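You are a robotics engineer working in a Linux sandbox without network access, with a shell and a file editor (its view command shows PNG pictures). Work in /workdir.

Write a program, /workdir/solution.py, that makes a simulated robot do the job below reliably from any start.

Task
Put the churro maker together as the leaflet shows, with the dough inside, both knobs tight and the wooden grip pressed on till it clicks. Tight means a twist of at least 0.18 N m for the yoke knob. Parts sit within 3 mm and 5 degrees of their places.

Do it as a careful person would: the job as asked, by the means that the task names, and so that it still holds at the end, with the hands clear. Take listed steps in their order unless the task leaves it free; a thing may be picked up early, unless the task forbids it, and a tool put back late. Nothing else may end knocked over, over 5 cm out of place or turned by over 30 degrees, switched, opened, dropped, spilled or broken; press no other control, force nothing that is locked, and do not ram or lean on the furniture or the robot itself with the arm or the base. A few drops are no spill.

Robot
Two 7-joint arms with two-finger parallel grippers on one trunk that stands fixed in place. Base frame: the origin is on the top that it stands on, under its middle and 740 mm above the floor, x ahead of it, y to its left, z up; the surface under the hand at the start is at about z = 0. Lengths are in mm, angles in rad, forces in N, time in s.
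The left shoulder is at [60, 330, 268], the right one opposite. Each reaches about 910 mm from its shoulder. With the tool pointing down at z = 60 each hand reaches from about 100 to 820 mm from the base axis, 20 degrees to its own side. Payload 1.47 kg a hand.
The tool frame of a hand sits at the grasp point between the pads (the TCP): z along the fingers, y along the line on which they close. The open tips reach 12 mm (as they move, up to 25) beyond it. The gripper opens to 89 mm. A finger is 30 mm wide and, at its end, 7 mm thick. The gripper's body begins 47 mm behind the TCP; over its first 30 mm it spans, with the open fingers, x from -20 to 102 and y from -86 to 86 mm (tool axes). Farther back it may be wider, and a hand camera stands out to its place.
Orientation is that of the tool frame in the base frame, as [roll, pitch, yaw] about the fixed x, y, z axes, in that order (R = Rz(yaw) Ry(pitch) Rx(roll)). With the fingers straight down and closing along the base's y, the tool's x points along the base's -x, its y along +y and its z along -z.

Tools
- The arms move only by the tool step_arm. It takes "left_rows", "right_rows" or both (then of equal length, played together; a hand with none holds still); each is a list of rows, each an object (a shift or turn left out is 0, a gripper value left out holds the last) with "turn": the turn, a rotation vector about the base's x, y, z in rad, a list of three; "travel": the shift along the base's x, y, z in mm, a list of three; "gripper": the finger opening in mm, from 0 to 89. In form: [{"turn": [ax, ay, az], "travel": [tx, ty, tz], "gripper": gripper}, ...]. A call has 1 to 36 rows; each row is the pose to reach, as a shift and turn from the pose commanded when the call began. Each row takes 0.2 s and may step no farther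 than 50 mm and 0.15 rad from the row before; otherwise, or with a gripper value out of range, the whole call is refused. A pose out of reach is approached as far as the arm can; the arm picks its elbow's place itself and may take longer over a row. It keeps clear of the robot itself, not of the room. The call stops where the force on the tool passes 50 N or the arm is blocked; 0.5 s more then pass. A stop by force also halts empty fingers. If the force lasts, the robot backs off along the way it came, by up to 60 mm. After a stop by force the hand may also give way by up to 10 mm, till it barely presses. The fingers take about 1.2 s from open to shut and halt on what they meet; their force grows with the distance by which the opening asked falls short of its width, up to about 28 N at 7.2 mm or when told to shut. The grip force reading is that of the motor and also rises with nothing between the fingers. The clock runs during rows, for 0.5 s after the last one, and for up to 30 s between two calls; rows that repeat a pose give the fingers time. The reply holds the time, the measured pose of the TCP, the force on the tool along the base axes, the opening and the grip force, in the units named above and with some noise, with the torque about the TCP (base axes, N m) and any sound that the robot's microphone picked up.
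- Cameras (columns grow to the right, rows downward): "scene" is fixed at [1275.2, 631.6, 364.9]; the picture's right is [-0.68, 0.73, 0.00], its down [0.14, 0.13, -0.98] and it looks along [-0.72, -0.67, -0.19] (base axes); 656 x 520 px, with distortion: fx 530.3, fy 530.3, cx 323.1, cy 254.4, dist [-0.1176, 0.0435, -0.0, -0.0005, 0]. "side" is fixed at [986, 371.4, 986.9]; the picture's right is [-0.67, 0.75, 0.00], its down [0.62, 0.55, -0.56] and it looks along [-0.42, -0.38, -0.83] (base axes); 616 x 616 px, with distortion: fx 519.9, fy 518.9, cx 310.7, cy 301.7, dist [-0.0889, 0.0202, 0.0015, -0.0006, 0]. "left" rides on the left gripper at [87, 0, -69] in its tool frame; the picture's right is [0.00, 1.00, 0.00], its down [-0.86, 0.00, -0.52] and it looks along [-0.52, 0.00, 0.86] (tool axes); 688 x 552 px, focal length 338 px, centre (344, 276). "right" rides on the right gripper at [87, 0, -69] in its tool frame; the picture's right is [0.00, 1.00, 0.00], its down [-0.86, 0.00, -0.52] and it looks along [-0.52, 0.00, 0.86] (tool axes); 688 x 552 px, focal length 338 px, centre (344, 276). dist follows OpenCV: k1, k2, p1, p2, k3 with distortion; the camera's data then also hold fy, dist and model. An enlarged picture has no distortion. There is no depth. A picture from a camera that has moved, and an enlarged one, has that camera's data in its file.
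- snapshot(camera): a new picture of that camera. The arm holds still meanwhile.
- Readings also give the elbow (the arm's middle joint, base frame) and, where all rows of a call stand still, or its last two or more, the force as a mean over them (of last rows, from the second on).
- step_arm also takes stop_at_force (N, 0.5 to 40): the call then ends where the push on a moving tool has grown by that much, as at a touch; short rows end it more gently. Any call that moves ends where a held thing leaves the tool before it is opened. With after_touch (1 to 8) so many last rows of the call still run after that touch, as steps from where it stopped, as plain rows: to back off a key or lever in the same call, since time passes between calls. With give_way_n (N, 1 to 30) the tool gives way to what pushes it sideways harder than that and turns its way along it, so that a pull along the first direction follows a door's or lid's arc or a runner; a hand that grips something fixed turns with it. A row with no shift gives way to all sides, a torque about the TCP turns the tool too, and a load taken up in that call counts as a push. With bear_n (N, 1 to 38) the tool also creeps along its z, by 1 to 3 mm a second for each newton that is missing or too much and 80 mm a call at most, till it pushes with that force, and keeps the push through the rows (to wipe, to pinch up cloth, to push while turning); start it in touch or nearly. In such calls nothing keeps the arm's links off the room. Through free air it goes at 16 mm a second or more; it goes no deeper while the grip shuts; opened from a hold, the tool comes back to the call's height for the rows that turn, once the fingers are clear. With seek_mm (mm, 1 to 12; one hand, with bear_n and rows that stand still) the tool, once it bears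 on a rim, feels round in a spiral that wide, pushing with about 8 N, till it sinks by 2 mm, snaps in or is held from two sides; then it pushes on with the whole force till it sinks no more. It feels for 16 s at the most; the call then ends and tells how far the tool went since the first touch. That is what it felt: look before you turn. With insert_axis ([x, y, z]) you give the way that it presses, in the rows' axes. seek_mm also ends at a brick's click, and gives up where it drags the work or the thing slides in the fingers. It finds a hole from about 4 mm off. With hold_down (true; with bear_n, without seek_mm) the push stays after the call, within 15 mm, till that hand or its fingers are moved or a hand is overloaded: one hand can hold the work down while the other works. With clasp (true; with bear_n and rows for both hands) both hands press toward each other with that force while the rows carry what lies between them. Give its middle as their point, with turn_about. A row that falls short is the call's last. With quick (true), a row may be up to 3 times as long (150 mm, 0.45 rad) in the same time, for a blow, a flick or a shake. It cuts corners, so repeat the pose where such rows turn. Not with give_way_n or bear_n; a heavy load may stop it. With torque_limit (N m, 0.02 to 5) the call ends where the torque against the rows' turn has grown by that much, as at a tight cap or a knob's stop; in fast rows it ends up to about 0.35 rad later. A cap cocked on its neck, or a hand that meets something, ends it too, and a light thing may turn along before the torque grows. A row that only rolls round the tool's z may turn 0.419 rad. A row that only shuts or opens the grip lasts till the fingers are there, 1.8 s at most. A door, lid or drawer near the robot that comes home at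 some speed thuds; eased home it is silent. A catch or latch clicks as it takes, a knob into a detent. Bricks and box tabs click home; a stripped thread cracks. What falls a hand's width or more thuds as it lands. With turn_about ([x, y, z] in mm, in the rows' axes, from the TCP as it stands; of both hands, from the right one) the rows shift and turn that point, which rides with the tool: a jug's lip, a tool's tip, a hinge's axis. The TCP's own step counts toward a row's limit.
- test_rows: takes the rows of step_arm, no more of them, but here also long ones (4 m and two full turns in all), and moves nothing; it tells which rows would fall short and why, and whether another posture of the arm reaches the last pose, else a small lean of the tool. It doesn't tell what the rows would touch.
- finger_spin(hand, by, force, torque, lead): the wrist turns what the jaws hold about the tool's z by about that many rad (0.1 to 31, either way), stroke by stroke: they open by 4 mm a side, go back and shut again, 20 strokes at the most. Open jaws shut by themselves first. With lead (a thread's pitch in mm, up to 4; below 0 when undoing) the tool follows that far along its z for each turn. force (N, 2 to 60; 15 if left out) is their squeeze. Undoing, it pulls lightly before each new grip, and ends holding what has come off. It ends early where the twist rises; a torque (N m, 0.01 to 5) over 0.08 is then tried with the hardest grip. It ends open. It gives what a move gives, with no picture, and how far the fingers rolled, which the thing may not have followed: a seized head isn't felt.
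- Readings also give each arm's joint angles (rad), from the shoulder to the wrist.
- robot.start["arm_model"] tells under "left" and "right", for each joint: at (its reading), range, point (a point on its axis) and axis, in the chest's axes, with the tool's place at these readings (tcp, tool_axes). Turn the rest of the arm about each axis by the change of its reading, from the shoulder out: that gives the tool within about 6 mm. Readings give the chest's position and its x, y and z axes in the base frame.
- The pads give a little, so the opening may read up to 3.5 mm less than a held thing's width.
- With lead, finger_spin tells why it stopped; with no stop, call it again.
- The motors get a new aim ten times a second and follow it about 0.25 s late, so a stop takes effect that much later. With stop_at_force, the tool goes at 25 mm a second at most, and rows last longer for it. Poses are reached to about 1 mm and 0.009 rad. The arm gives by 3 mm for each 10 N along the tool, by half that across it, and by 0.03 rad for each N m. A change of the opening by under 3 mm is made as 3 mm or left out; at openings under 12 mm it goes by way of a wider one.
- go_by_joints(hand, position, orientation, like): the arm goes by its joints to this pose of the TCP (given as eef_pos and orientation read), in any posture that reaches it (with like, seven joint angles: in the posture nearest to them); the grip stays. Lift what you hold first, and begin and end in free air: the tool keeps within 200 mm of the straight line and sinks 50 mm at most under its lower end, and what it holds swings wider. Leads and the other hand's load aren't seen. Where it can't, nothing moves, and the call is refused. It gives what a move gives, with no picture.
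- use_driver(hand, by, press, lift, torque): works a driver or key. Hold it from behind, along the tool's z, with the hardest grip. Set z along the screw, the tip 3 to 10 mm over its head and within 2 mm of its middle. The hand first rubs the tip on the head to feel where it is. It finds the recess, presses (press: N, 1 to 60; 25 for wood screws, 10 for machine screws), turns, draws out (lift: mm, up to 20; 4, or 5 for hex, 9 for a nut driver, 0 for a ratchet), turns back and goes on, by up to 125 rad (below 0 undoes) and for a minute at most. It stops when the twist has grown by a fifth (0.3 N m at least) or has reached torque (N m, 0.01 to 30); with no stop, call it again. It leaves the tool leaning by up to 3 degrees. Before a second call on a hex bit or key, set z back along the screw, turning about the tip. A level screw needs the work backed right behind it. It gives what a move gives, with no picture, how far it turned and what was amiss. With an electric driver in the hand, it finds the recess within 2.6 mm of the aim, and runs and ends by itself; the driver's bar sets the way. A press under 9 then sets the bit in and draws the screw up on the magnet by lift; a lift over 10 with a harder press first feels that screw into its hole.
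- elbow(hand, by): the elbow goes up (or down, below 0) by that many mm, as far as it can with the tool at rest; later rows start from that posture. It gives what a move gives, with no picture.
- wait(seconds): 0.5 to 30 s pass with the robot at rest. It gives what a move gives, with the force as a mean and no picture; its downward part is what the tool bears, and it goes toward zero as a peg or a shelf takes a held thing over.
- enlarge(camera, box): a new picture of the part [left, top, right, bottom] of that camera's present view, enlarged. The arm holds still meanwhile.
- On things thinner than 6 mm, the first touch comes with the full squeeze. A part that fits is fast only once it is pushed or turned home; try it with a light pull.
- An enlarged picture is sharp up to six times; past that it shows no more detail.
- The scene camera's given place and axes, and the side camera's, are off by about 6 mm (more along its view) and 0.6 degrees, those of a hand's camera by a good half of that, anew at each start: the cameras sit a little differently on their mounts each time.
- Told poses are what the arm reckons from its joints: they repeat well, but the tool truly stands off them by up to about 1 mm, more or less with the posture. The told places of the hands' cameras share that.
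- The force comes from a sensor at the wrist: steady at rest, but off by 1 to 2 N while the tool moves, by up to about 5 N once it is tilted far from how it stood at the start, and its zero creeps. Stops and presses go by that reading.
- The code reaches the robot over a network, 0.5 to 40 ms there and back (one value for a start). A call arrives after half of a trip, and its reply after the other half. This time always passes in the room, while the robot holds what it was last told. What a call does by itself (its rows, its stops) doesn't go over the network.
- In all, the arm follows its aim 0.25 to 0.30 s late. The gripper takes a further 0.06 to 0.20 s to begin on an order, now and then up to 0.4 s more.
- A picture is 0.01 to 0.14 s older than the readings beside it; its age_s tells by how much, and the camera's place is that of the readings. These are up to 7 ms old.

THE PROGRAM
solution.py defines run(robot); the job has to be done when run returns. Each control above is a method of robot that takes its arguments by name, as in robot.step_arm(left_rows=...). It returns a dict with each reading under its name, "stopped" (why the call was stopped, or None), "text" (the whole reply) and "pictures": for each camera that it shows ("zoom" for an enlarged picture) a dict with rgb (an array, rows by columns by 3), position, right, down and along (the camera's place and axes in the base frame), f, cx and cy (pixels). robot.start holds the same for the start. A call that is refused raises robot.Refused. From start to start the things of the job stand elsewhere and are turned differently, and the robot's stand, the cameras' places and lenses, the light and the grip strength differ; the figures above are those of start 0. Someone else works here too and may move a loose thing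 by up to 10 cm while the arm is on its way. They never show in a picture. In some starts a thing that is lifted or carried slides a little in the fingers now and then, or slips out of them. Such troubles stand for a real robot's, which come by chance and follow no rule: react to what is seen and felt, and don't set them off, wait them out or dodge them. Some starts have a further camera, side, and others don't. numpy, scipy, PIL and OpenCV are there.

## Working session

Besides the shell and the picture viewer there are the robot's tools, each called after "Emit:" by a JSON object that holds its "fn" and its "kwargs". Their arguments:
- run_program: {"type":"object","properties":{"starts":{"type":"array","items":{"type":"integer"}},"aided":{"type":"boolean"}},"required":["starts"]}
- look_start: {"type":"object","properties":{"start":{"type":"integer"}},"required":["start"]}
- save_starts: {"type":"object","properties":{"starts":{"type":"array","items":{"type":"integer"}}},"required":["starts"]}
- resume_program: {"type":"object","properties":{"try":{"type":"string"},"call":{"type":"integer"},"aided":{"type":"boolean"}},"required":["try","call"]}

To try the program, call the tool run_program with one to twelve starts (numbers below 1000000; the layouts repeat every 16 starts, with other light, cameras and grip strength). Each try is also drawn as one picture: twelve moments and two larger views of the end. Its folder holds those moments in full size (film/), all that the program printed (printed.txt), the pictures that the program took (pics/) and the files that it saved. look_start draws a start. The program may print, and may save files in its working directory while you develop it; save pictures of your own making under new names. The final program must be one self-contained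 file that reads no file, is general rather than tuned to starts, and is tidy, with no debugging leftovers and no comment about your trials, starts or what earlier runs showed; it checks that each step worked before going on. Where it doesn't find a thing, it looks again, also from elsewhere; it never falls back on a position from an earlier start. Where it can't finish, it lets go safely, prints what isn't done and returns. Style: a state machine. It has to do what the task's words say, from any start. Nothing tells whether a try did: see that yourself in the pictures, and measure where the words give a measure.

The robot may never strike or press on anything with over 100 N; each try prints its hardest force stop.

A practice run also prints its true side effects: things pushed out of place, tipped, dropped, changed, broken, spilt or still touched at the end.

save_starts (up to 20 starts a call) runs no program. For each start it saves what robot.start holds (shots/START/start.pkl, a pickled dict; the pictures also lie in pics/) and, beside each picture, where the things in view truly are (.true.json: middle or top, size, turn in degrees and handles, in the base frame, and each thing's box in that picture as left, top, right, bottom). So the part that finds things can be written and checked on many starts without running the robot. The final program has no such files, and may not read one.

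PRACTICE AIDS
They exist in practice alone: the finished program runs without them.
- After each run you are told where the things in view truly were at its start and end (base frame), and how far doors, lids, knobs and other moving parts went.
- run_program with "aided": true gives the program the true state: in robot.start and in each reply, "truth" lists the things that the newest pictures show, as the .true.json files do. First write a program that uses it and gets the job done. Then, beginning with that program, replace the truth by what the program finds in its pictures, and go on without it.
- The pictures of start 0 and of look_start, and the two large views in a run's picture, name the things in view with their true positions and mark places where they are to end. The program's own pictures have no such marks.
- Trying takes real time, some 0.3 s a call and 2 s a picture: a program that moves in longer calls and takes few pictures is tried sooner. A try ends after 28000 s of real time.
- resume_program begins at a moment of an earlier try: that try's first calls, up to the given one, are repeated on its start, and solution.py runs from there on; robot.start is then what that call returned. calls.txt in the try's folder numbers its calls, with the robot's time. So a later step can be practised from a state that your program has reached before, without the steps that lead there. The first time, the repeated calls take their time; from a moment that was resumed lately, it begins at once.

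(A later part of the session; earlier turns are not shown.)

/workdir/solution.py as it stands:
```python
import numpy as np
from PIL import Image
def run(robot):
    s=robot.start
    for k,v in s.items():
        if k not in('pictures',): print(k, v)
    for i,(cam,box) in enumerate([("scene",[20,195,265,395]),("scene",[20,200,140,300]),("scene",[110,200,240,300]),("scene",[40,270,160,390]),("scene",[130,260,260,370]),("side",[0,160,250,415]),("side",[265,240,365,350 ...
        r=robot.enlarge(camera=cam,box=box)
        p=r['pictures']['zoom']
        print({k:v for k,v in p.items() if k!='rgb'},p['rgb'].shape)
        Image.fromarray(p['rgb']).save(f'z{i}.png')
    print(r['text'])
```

View /workdir/ov_side.png

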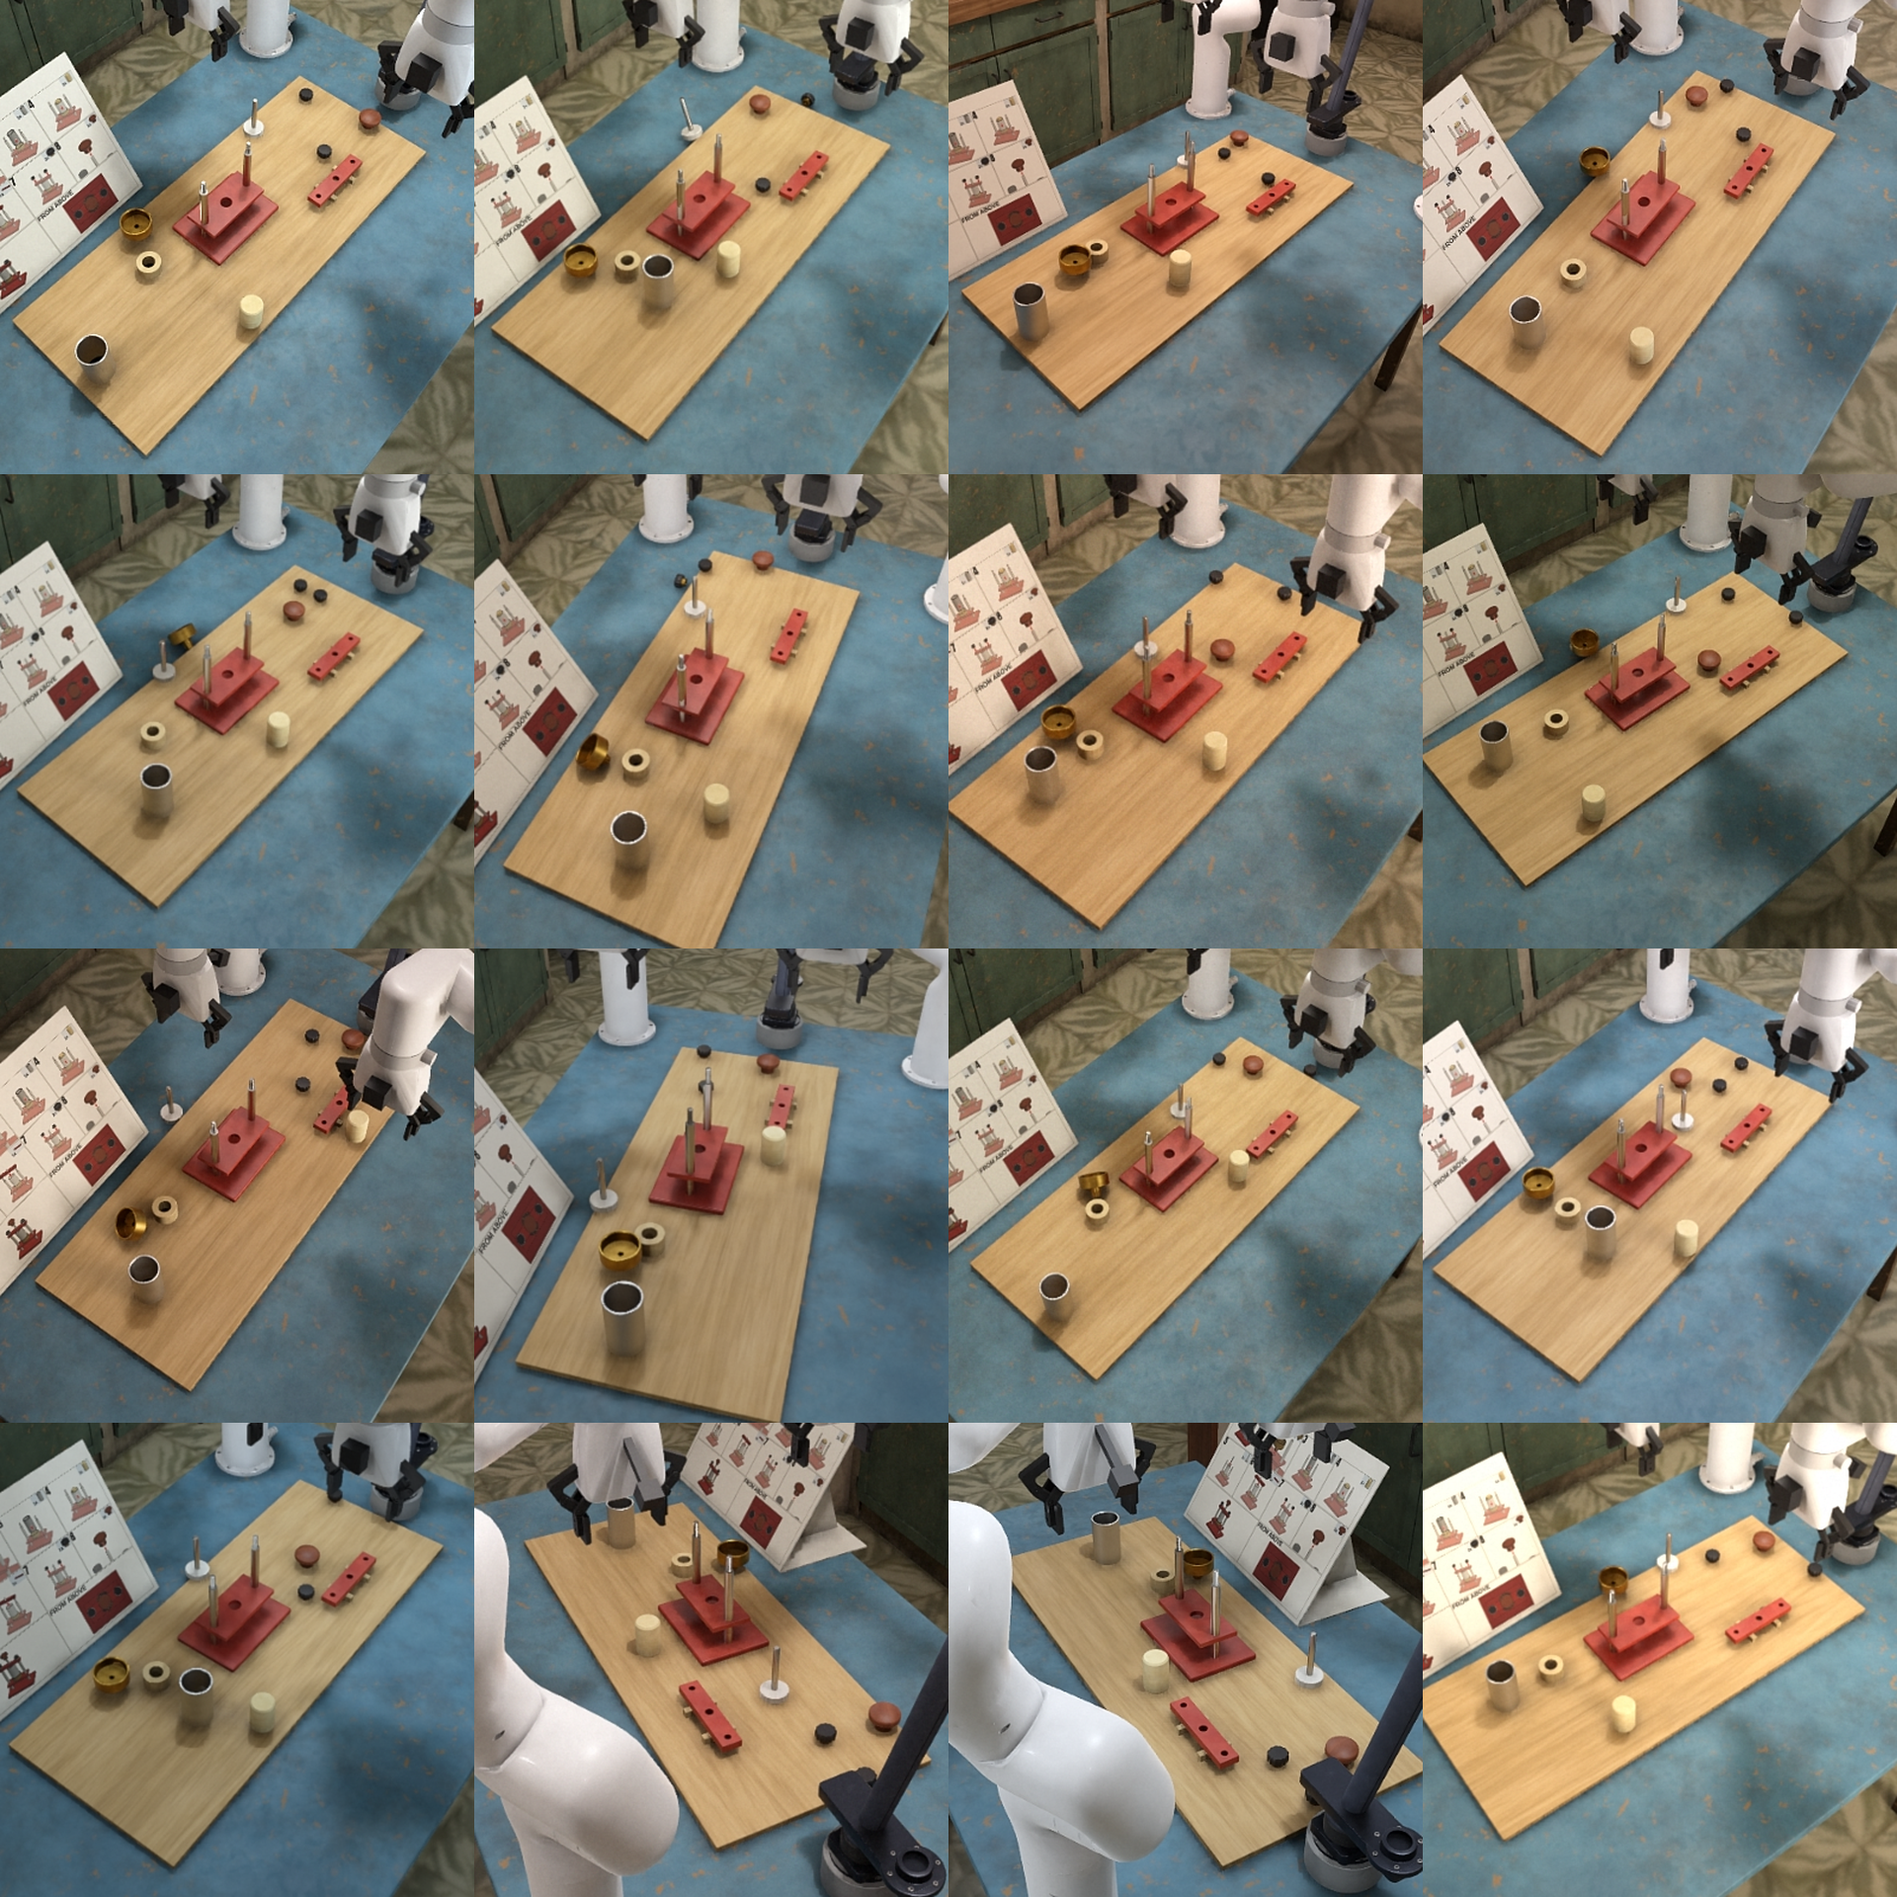

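```bash
mkdir -p /workdir/dev; cd /workdir; cat > dev/base0.py <<'E'
import numpy as np, cv2, pickle, time
from scipy.spatial.transform import Rotation as Rot
def down(psi,tilt=0.0):
    c,s=np.cos(psi),np.sin(psi)
    R=np.array([[c,s,0],[s,-c,0],[0,0,-1.0]])
    return R@Rot.from_rotvec([0,tilt,0]).as_matrix()
class B:
    def __init__(s,robot):
        s.r=robot; s.last=robot.start; s.n=0
    def pose(s,h):
        return np.array(s.last[h+'_eef_pos']),Rot.from_euler('xyz',s.last[h+'_orientation']).as_matrix()
    def call(s,name,**k):
        r=getattr(s.r,name)(**k)
        if 'left_eef_pos' in r: s.last=r
        return r
    def move(s,h,p=None,R=None,g=None,step=40,via=None,**k):
        p0,R0=s.pose(h)
        p=p0 if p is None else np.array(p,float); R=R0 if R is None else R
        rv=Rot.from_matrix(R@R0.T).as_rotvec()
        if via is not None and rv[2]*via<0: rv=rv*(1-2*np.pi/np.linalg.norm(rv))
        n=int(max(1,np.ceil(np.linalg.norm(p-p0)/step),np.ceil(np.linalg.norm(rv)/0.14)))
        rows=[dict(travel=list((p-p0)*i/n),turn=list(rv*i/n)) for i in range(1,n+1)]
        if g is not None:
            for r in rows: r['gripper']=g
        return s.call('step_arm',**{h+'_rows':rows},**k)
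    def snap(s,h,name):
        r=s.call('snapshot',camera=h); p=r['pictures'][h]
        s.save(p,name,h); return p
    def zoom(s,h,P,rad,name,cam):
        d=np.array(P)-cam['position']; z=d@cam['along']
        u=cam['cx']+cam['f']*d@cam['right']/z; v=cam['cy']+cam['f']*d@cam['down']/z; w=cam['f']*rad/z
        H,W=cam['rgb'].shape[:2]
        r=s.call('enlarge',camera=h,box=[int(max(0,u-w*1.25)),int(max(0,v-w)),int(min(W,u+w*1.25)),int(min(H,v+w))]); p=r['pictures']['zoom']
        s.save(p,name,h); return p
    def save(s,p,name,h):
        cv2.imwrite(name+'.png',p['rgb'][:,:,::-1])
        pickle.dump((p,h,{k:v for k,v in s.last.items() if k not in('pictures',)}),open(name+'.pkl','wb'))
E
cat dev/base0.py > solution.py; cat >> solution.py <<'E'
def run(robot):
    b=B(robot)
    t=time.time()
    r=b.move('left',[250,380,350],down(np.radians(200)))
    print(r['text']); print(list(r), list(r['pictures']), time.time()-t)
    r=b.move('right',[416,-203,330],down(np.radians(90)))
    print(r['text'], time.time()-t)
    for name,P,rad,psi,hz in [('frame',[510,-55,90],110,90,260),('nozzle',[643,-154,35],45,120,130),('plunger',[307,-160,57],60,0,170),('yoke',[310,50,30],70,90,150),('knob',[263,-11,23],25,0,100),('grip',[132,9,29],35,0,110)]:
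        R=down(np.radians(psi))
        p,_=b.pose('right')
        b.move('right',[p[0],p[1],260])
        b.move('right',[P[0],P[1],260],R)
        r=b.move('right',[P[0],P[1],hz],R)
        print(name,r['right_eef_pos'],r['right_orientation'],r['right_joint angles'],r['stopped'],time.time()-t)
        c=b.snap('right',name+'_s')
        b.zoom('right',P,rad,name+'_z',c)
        print(time.time()-t)
    print(robot.test_rows(right_rows=[dict(travel=[0,0,200]),dict(travel=[730,-20,200]),dict(travel=[730,-20,0])]))
E
```

```text
(no output)
```

Emit:
{"fn": "run_program", "kwargs": {"starts": [0]}}

```text
start 0: the program ran to its end; ended at 34 s after 33 calls; force stops 0; side effects: none; picture: runs/003_start0/film.png
truly, at the start (base frame, mm): star nozzle middle [643.0, -154.0, 34.0], turned 99.0 degrees; dough barrel middle [864.0, -12.0, 55.0], turned 70.0 degrees; roll of dough middle [634.0, 111.0, 41.0], turned 166.0 degrees; plunger middle [307.0, -160.0, 57.0], turned 77.0 degrees; yoke bar middle [310.0, 50.0, 30.0], turned -180.0 degrees; yoke knob middle [161.0, -135.0, 23.0], turned -35.0 degrees; yoke knob middle [263.0, -11.0, 23.0], turned -102.0 degrees; plunger grip middle [132.0, 9.0, 29.0], turned 175.0 degrees; churro maker frame middle [510.0, -55.0, 98.0], turned -180.0 degrees; churro work board middle [510.0, -25.0, 19.0], turned -180.0 degrees; leaflet middle [771.0, -320.0, 133.0], turned -178.0 degrees
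truly, at the end (base frame, mm): star nozzle middle [643.0, -154.0, 34.0], turned 99.0 degrees; dough barrel middle [864.0, -12.0, 55.0], turned 70.0 degrees; roll of dough middle [634.0, 111.0, 41.0], turned 166.0 degrees; plunger middle [307.0, -160.0, 57.0], turned 77.0 degrees; yoke bar middle [310.0, 50.0, 30.0], turned -180.0 degrees; yoke knob middle [161.0, -135.0, 23.0], turned -35.0 degrees; yoke knob middle [263.0, -11.0, 23.0], turned -102.0 degrees; plunger grip middle [132.0, 9.0, 29.0], turned 175.0 degrees; churro maker frame middle [510.0, -55.0, 98.0], turned -180.0 degrees; churro work board middle [510.0, -25.0, 19.0], turned -180.0 degrees
tion: [0.2, -0.1, 268.1]
chest axes: [[1.0, 0.0, 0.0], [0.0, 1.0, 0.0], [0.0, 0.0, 1.0]]
['stopped', 'text', 'time', 'left_eef_pos', 'left_orientation', 'left_ft_force', 'left_torque', 'left_width', 'left_finger_force', 'left_joint angles', 'left_elbow', 'right_eef_pos', 'right_orientation', 'right_ft_force', 'right_torque', 'right_width', 'right_finger_force', 'right_joint angles', 'right_elbow', "left joints allow a turn about the tool's z of", 'chest position', 'chest axes', 'pictures'] [] 3.0208706855773926
time: 5.5
left_eef_pos: [250.9, 379.0, 349.6]
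left_orientation: [3.142, 0.002, -2.794]
left_ft_force: [-0.2, 0.1, 0.1]
left_torque: [-0.02, -0.03, 0.0]
left_width: 88.9
left_finger_force: 0.1
left_joint angles: [0.726, -1.152, -0.421, 2.379, -0.4, 1.857, -2.367]
left_elbow: [-111.2, 511.1, 431.1]
right_eef_pos: [415.6, -203.1, 330.0]
right_orientation: [3.14, 0.002, 1.571]
right_ft_force: [0.2, 0.1, -0.3]
right_torque: [-0.02, 0.04, 0.01]
right_width: 88.9
right_finger_force: 0.1
right_joint angles: [1.049, -0.422, -0.567, 2.087, -0.227, 1.421, -1.012]
right_elbow: [45.1, -412.9, 552.9]
right joints allow a turn about the tool's z of: [4.363, -2.967]
chest position: [0.2, -0.1, 268.1]
chest axes: [[1.0, 0.0, 0.0], [0.0, 1.0, 0.0], [0.0, 0.0, 1.0]] 6.459014177322388
frame [508.9, -55.1, 259.7] [-3.138, -0.005, 1.571] [1.117, 0.208, -0.628, 1.738, 0.134, 1.237, -1.117] None 10.838497400283813
12.103139877319336
nozzle [643.0, -154.2, 130.0] [3.14, 0.0, 2.091] [0.723, 0.63, -0.557, 1.548, 0.363, 1.066, -2.014] None 16.52315855026245
17.71481227874756
plunger [306.1, -159.8, 169.1] [3.138, 0.003, 0.004] [0.948, -0.552, -0.332, 2.697, -0.208, 0.986, 0.775] None 24.882065057754517
26.143935441970825
yoke [310.3, 49.3, 150.5] [-3.139, 0.0, 1.567] [1.29, 0.051, -0.305, 2.222, 0.021, 0.873, -0.595] None 32.17357110977173
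33.3306450843811
knob [264.2, -10.5, 100.8] [3.138, 0.002, 0.002] [1.098, -0.084, -0.096, 2.541, -0.014, 0.688, 1.012] None 39.852900981903076
40.991031646728516
grip [132.7, 9.1, 110.5] [3.141, 0.004, -0.005] [1.22, -0.22, 0.143, 2.646, 0.052, 0.714, 1.325] None 45.549121141433716
46.94006299972534
{'stopped': None, 'text': 'right hand would fall short: row 2, 3 (row 2: the arm is stretched; short by 231.0 mm and 0.0 rad; no clear posture reaches the last pose from here)', 'right hand would fall short': 'row 2, 3 (row 2: the arm is stretched; short by 231.0 mm and 0.0 rad; no clear posture reaches the last pose from here)', 'pictures': {}}
```

```bash
cd /workdir; cat > dev/mont.py <<'E'
import sys,cv2,numpy as np
out=sys.argv[1]; cols=int(sys.argv[2]); w=int(sys.argv[3]); fs=sys.argv[4:]
ims=[]
for f in fs:
    im=cv2.imread(f); h=int(w*0.803)
    s=min(w/im.shape[1],h/im.shape[0]); im=cv2.resize(im,None,fx=s,fy=s,interpolation=cv2.INTER_AREA)
    c=np.zeros((h,w,3),np.uint8); c[:im.shape[0],:im.shape[1]]=im[:h,:w]
    cv2.putText(c,'/'.join(f.split('/')[-2:])[-34:-4],(3,13),0,0.45,(0,255,255),1); ims.append(c)
while len(ims)%cols: ims.append(ims[0]*0)
cv2.imwrite(out,np.vstack([np.hstack(ims[i:i+cols]) for i in range(0,len(ims),cols)]))
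E
cd runs/003_start0; python3 ../../dev/mont.py /workdir/m.png 3 640 *_z.png;  python3 ../../dev/mont.py /workdir/m2.png 3 500 *_s.png; cat calls.txt | head
```

```text
1 2.6 s step_arm
2 5.5 s step_arm
3 6.5 s step_arm
4 8.0 s step_arm
5 8.7 s step_arm
6 8.8 s snapshot
7 8.8 s enlarge
8 9.6 s step_arm
9 11.1 s step_arm
10 12.5 s step_arm
```

View /workdir/m.png

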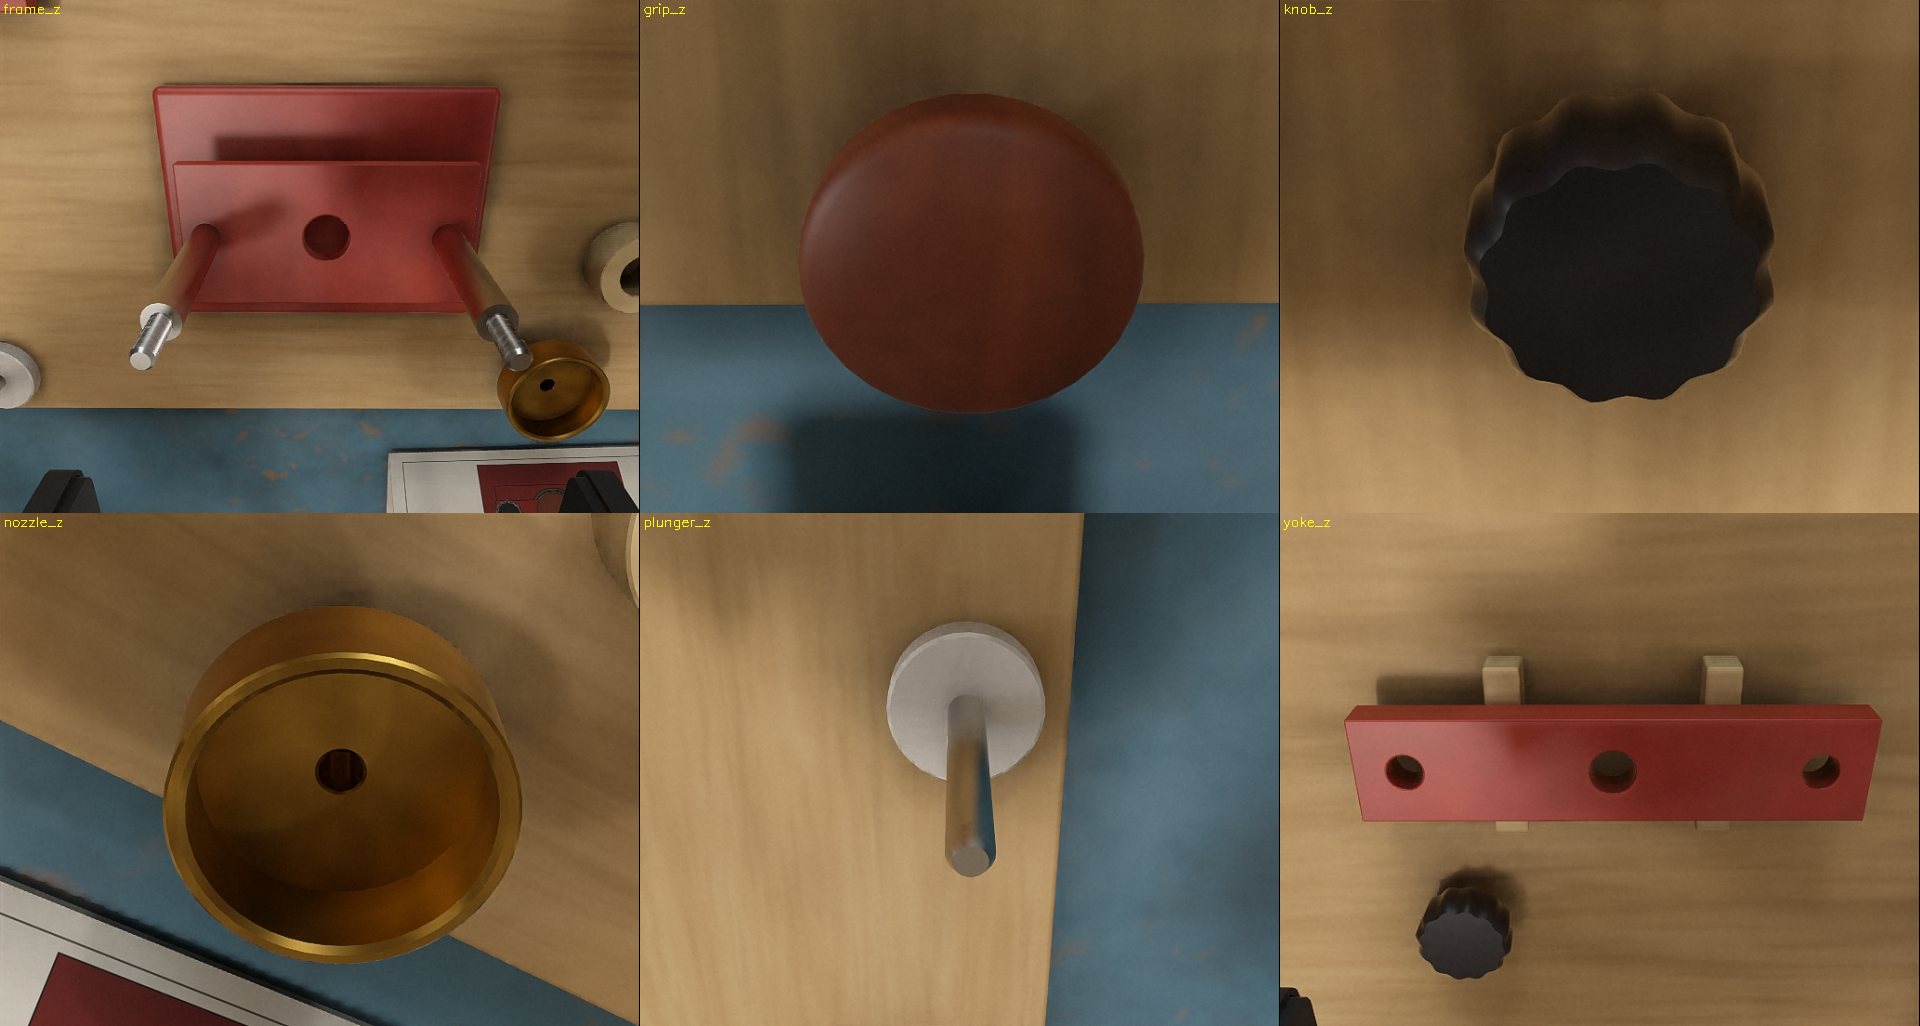

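View /workdir/m2.png

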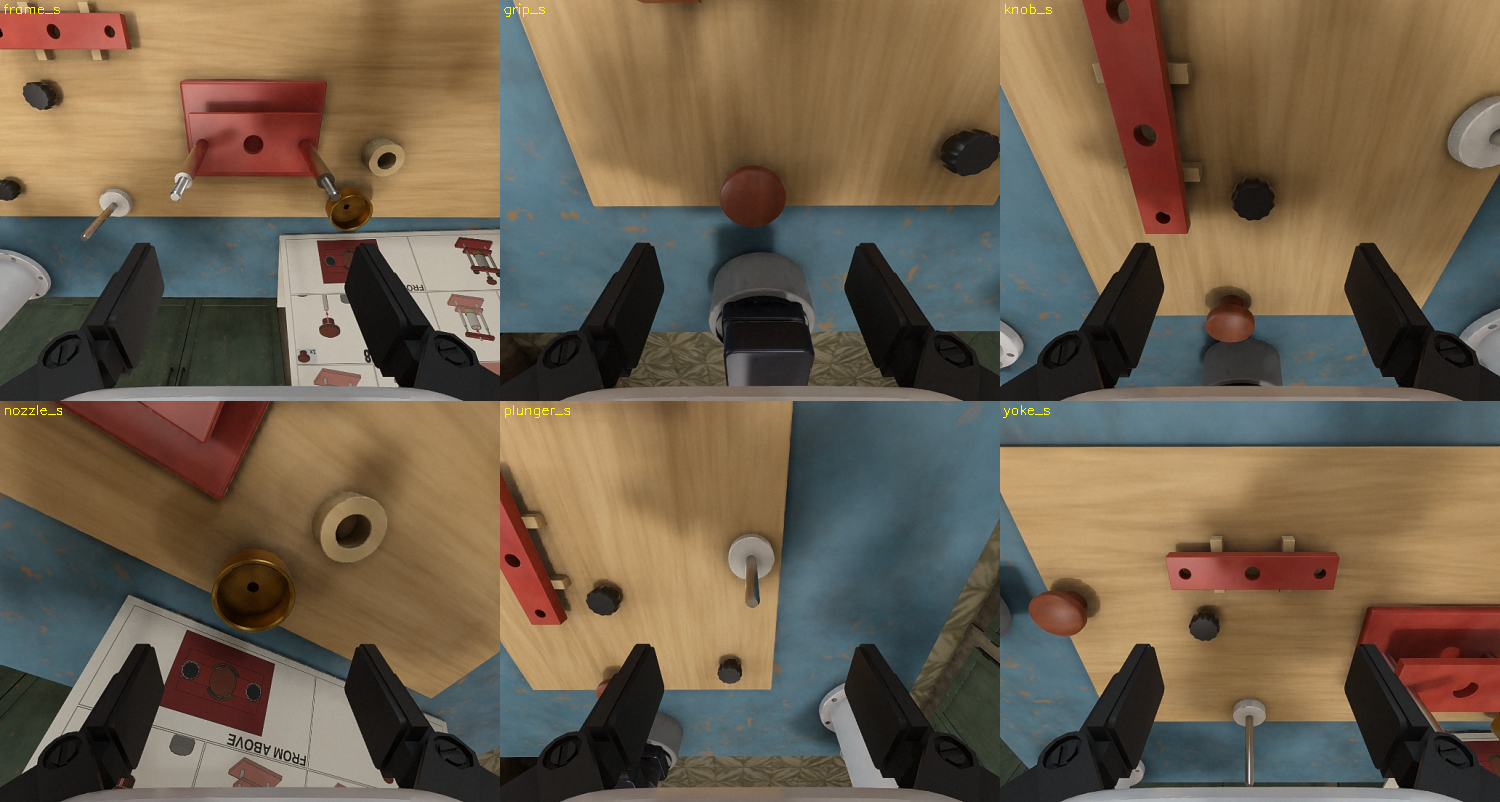

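```bash
cd /workdir; cat dev/base0.py > solution.py; cat >> solution.py <<'E'
def run(robot):
    b=B(robot)
    b.move('right',[250,-380,350],down(np.radians(160)))
    b.move('left',[400,220,300],down(np.radians(180)))
    b.move('left',[400,220,300],down(np.radians(350)),via=1)
    b.move('left',[400,220,300],down(np.radians(90)),via=1)
    for name,T,psi,items in [('a',[490,90,130],90,[('frame',[510,-55,100],95),('stud',[565,-55,170],22),('shelf',[510,-55,55],45),('nozzle',[643,-154,35],45)]),
        ('b',[690,200,75],70,[('dough',[634,111,41],45),('nozzle',[643,-154,35],45),('ring',[670,-70,25],40),('barrel',[864,-12,55],60)]),
        ('c',[200,120,75],70,[('grip',[132,9,29],30),('knob',[263,-11,23],22),('plunger',[307,-160,57],55)])]:
        R=down(np.radians(psi),-0.75)
        p,_=b.pose('left')
        b.move('left',[p[0],p[1],220])
        b.move('left',[T[0],T[1],220],R)
        r=b.move('left',T,R)
        print(name,r['text'])
        c=b.snap('left',name+'_s')
        for n,P,rad in items:
            try: b.zoom('left',P,rad,name+n+'_z',c)
            except Exception as e: print(e)
E
```

```text
(no output)
```

Emit:
{"fn": "run_program", "kwargs": {"starts": [0]}}

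```text
start 0: the program ran to its end; ended at 28 s after 27 calls; force stops 0; side effects: none; picture: runs/004_start0/film.png
truly, at the start (base frame, mm): star nozzle middle [643.0, -154.0, 34.0], turned 99.0 degrees; dough barrel middle [864.0, -12.0, 55.0], turned 70.0 degrees; roll of dough middle [634.0, 111.0, 41.0], turned 166.0 degrees; plunger middle [307.0, -160.0, 57.0], turned 77.0 degrees; yoke bar middle [310.0, 50.0, 30.0], turned -180.0 degrees; yoke knob middle [161.0, -135.0, 23.0], turned -35.0 degrees; yoke knob middle [263.0, -11.0, 23.0], turned -102.0 degrees; plunger grip middle [132.0, 9.0, 29.0], turned 175.0 degrees; churro maker frame middle [510.0, -55.0, 98.0], turned -180.0 degrees; churro work board middle [510.0, -25.0, 19.0], turned -180.0 degrees; leaflet middle [771.0, -320.0, 133.0], turned -178.0 degrees
truly, at the end (base frame, mm): star nozzle middle [643.0, -154.0, 34.0], turned 99.0 degrees; dough barrel middle [864.0, -12.0, 55.0], turned 70.0 degrees; roll of dough middle [634.0, 111.0, 41.0], turned 166.0 degrees; plunger middle [307.0, -160.0, 57.0], turned 77.0 degrees; yoke bar middle [310.0, 50.0, 30.0], turned -180.0 degrees; yoke knob middle [161.0, -135.0, 23.0], turned -35.0 degrees; yoke knob middle [263.0, -11.0, 23.0], turned -102.0 degrees; plunger grip middle [132.0, 9.0, 29.0], turned 175.0 degrees; churro work board middle [510.0, -25.0, 19.0], turned -180.0 degrees; churro maker frame middle [510.0, -55.0, 98.0], turned -180.0 degrees
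a time: 15.5
left_eef_pos: [489.7, 89.9, 130.1]
left_orientation: [-3.14, 0.749, 1.569]
left_ft_force: [0.3, 0.5, 0.3]
left_torque: [-0.03, 0.03, -0.03]
left_width: 88.9
left_finger_force: 0.1
left_joint angles: [0.276, 0.159, -0.005, 2.276, 1.098, 0.831, 1.011]
left_elbow: [155.1, 303.1, 548.9]
right_eef_pos: [249.7, -380.3, 350.1]
right_orientation: [3.14, -0.004, 2.789]
right_ft_force: [0.1, -0.3, 0.5]
right_torque: [0.04, 0.03, 0.0]
right_width: 88.9
right_finger_force: 0.0
right_joint angles: [0.892, -1.225, -0.461, 2.361, -0.459, 1.93, -2.238]
right_elbow: [-84.9, -546.9, 411.9]
left joints allow a turn about the tool's z of: [4.014, -1.92]
chest position: [0.2, -0.1, 268.1]
chest axes: [[1.0, 0.0, 0.0], [0.0, 1.0, 0.0], [0.0, 0.0, 1.0]]
b time: 20.2
left_eef_pos: [689.8, 200.4, 74.5]
left_orientation: [-3.141, 0.752, 1.22]
left_ft_force: [-0.2, 0.0, -0.1]
left_torque: [0.01, -0.01, 0.01]
left_width: 88.9
left_finger_force: 0.1
left_joint angles: [0.017, 1.038, -0.103, 1.007, 0.771, 1.494, 0.948]
left_elbow: [338.8, 330.0, 371.8]
right_eef_pos: [249.6, -380.5, 350.0]
right_orientation: [3.14, -0.004, 2.789]
right_ft_force: [0.0, -0.4, 0.5]
right_torque: [0.06, 0.01, 0.0]
right_width: 88.9
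right_finger_force: 0.1
right_joint angles: [0.892, -1.225, -0.461, 2.361, -0.459, 1.93, -2.238]
right_elbow: [-84.9, -546.9, 411.9]
left joints allow a turn about the tool's z of: [4.538, -2.094]
chest position: [0.2, -0.1, 268.1]
chest axes: [[1.0, 0.0, 0.0], [0.0, 1.0, 0.0], [0.0, 0.0, 1.0]]
c time: 27.5
left_eef_pos: [200.1, 119.5, 75.8]
left_orientation: [-3.14, 0.754, 1.218]
left_ft_force: [0.2, 0.2, 0.2]
left_torque: [0.0, 0.01, -0.01]
left_width: 88.9
left_finger_force: 0.1
left_joint angles: [0.227, -0.464, 0.279, 3.068, 1.26, 0.93, 0.686]
left_elbow: [-27.0, 335.1, 553.0]
right_eef_pos: [249.6, -380.4, 350.1]
right_orientation: [3.14, -0.004, 2.789]
right_ft_force: [0.2, -0.3, 0.4]
right_torque: [0.05, 0.04, 0.0]
right_width: 88.9
right_finger_force: 0.0
right_joint angles: [0.892, -1.225, -0.461, 2.361, -0.459, 1.93, -2.236]
right_elbow: [-84.9, -546.9, 411.9]
left joints allow a turn about the tool's z of: [0.349, -0.175]
chest position: [0.2, -0.1, 268.1]
chest axes: [[1.0, 0.0, 0.0], [0.0, 1.0, 0.0], [0.0, 0.0, 1.0]]
```

```bash
cd /workdir/runs/004_start0; python3 ../../dev/mont.py /workdir/m.png 4 480 *_z.png c_s.png
```

```text
(no output)
```

View /workdir/m.png

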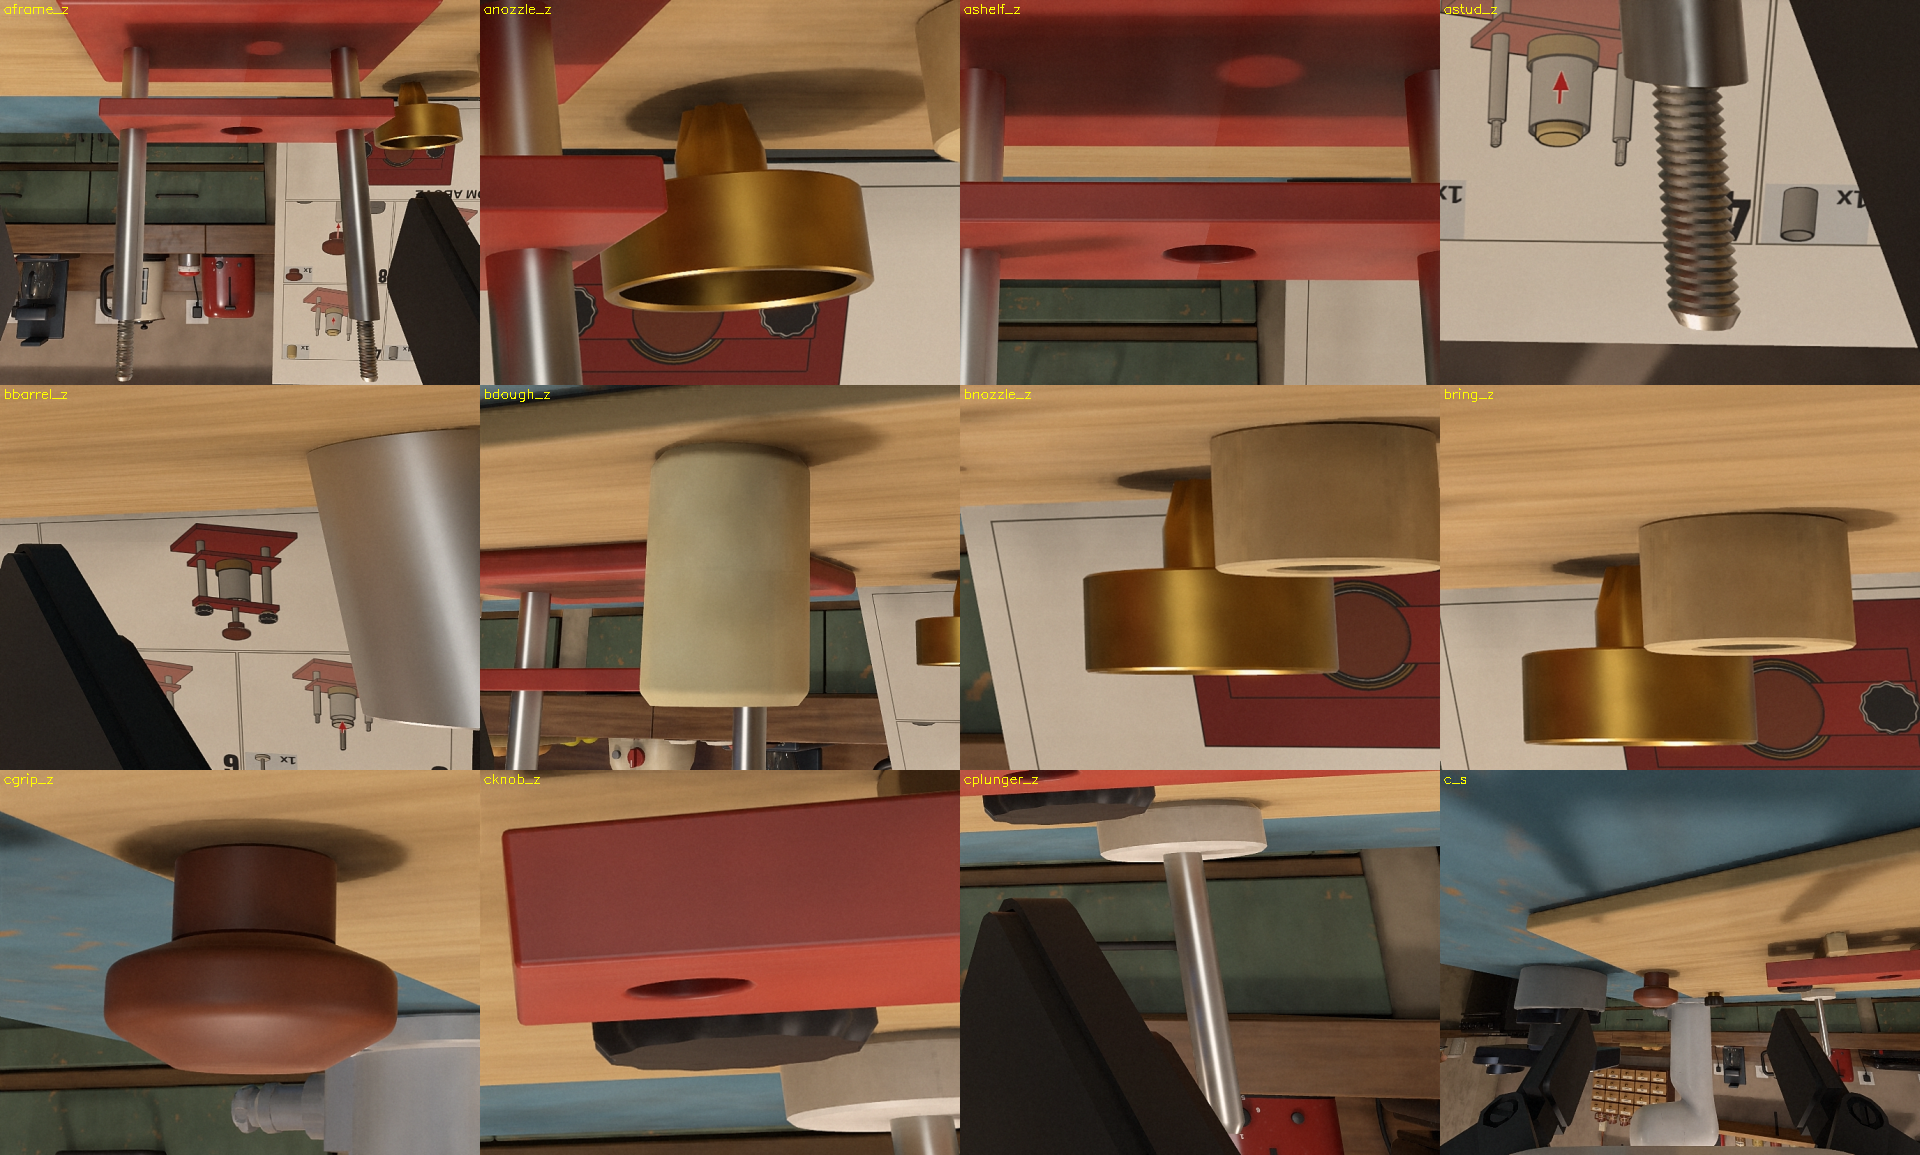

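```bash
cd /workdir; cat > dev/rect.py <<'E'
import pickle,numpy as np,cv2
def proj(c,P):
    d=P-c['position']; z=d@c['along']
    return np.stack([c['cx']+c['f']*(d@c['right'])/z,c['cy']+c['f']*(d@c['down'])/z],-1)
def rect(c,O,ex,ey,w,h,s,grid=5,lab=(0,0)):
    a,b=np.meshgrid(np.arange(-w,w,1/s),np.arange(h,-h,-1/s))
    uv=proj(c,np.array(O,float)+a[...,None]*ex+b[...,None]*ey).astype(np.float32)
    im=cv2.remap(np.ascontiguousarray(c['rgb'][:,:,::-1]),uv[...,0],uv[...,1],cv2.INTER_LINEAR)
    o=im.copy()
    for x in np.arange(-(w//grid)*grid,w,grid):
        cv2.line(o,(int((x+w)*s),0),(int((x+w)*s),9999),(255,255,0),1)
        if x%(2*grid)==0: cv2.putText(im,'%d'%(x+lab[0]),(int((x+w)*s)+2,12),0,.4,(0,255,255))
    for y in np.arange(-(h//grid)*grid,h,grid):
        cv2.line(o,(0,int((h-y)*s)),(9999,int((h-y)*s)),(255,255,0),1)
        cv2.putText(im,'%d'%(y+lab[1]),(2,int((h-y)*s)-2),0,.4,(0,255,255))
    return cv2.addWeighted(im,.75,o,.25,0)
def side(f,P,w,s,grid=5):
    c=pickle.load(open(f,'rb'))[0]; d=np.array(P)-c['position']; d[2]=0; d/=np.linalg.norm(d)
    return rect(c,P,np.array([d[1],-d[0],0]),np.array([0,0,1.]),w,w,s,grid,(0,P[2]))
def top(f,P,w,s,grid=5):
    c=pickle.load(open(f,'rb'))[0]
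    return rect(c,P,np.array([1.,0,0]),np.array([0,1.,0]),w,w,s,grid)
if __name__=='__main__':
    a='runs/004_start0/'; b='runs/003_start0/'
    ims=[side(a+'bnozzle_z.pkl',[643,-154,35],40,6),side(a+'cgrip_z.pkl',[132,9,30],30,8),side(a+'bdough_z.pkl',[634,111,40],40,6),side(a+'cplunger_z.pkl',[307,-160,60],60,4),
    side(a+'astud_z.pkl',[565,-55,170],20,12),rect(pickle.load(open(a+'aframe_z.pkl','rb'))[0],[510,-55,100],np.array([1.,0,0]),np.array([0,0,1.]),96,96,2.5,10,(0,100)),
    top(b+'nozzle_z.pkl',[643,-154,56],40,6),top(b+'frame_z.pkl',[510,-55,62],80,3,10)]
    cv2.imwrite('m.png',np.vstack([np.hstack([i[:480,:480] for i in ims[:4]]),np.hstack([i[:480,:480] for i in ims[4:]])]))
E
python3 dev/rect.py
```

```text
(no output)
```

View /workdir/m.png

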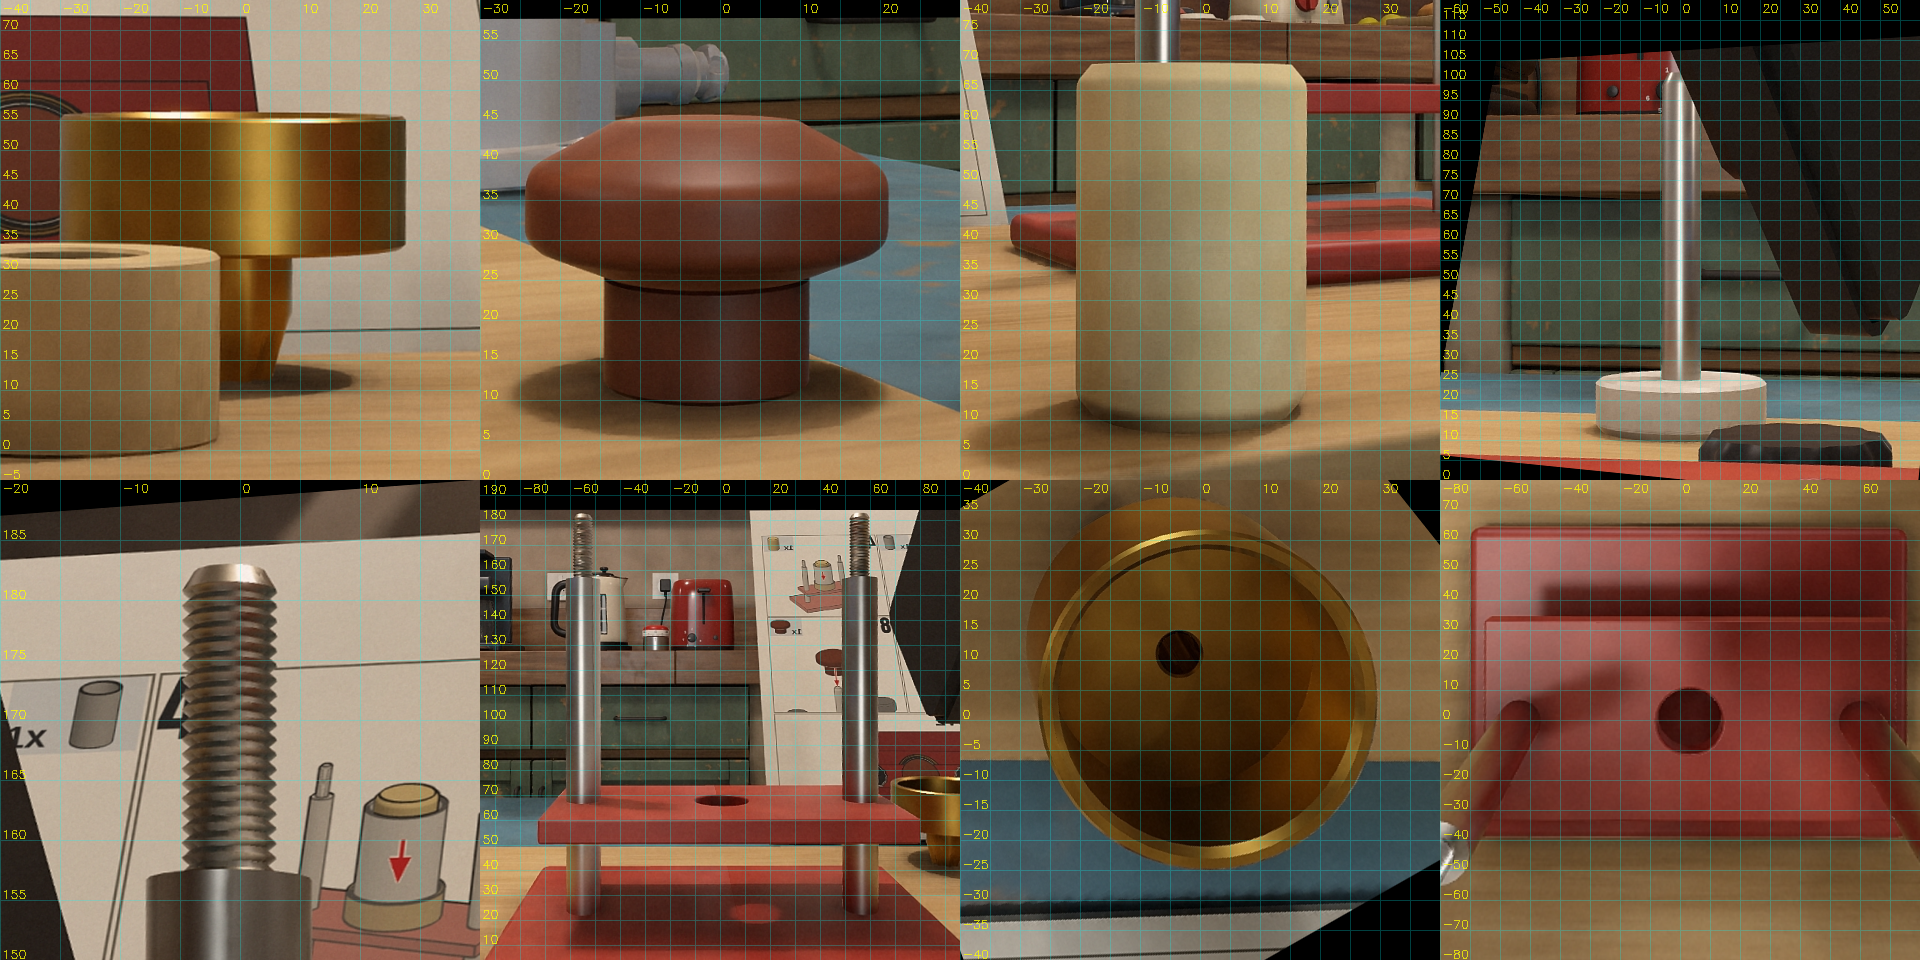

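```bash
cd /workdir; cat dev/base0.py > solution.py; cat >> solution.py <<'E'
def run(robot):
    b=B(robot)
    sc=robot.start['pictures']['scene']
    b.move('right',[250,-380,350],down(np.radians(160)))
    T=np.array([640,330,200.])
    d=T-sc['position']; a=np.arctan2(d[1],d[0])
    b.move('left',[400,220,300],down(np.radians(180)))
    b.move('left',T,down(a),via=1)
    for nm,psi,gs in [('f',a,[89,58,30,10]),('s',a+np.pi/2,[10,58]),('b',a+np.pi,[58])]:
        b.move('left',T,down(psi))
        for g in gs:
            r=b.call('step_arm',left_rows=[dict(gripper=g)]*3)
            print(r['left_width'],r['left_finger_force'],r['time'])
            b.zoom('scene',T+[0,0,70],115,'%s%d'%(nm,g),sc)
    b.zoom('scene',[0,0,130],170,'trunk',sc)
    b.zoom('side',[0,0,130],170,'trunk2',robot.start['pictures']['side'])
E
```

```text
(no output)
```

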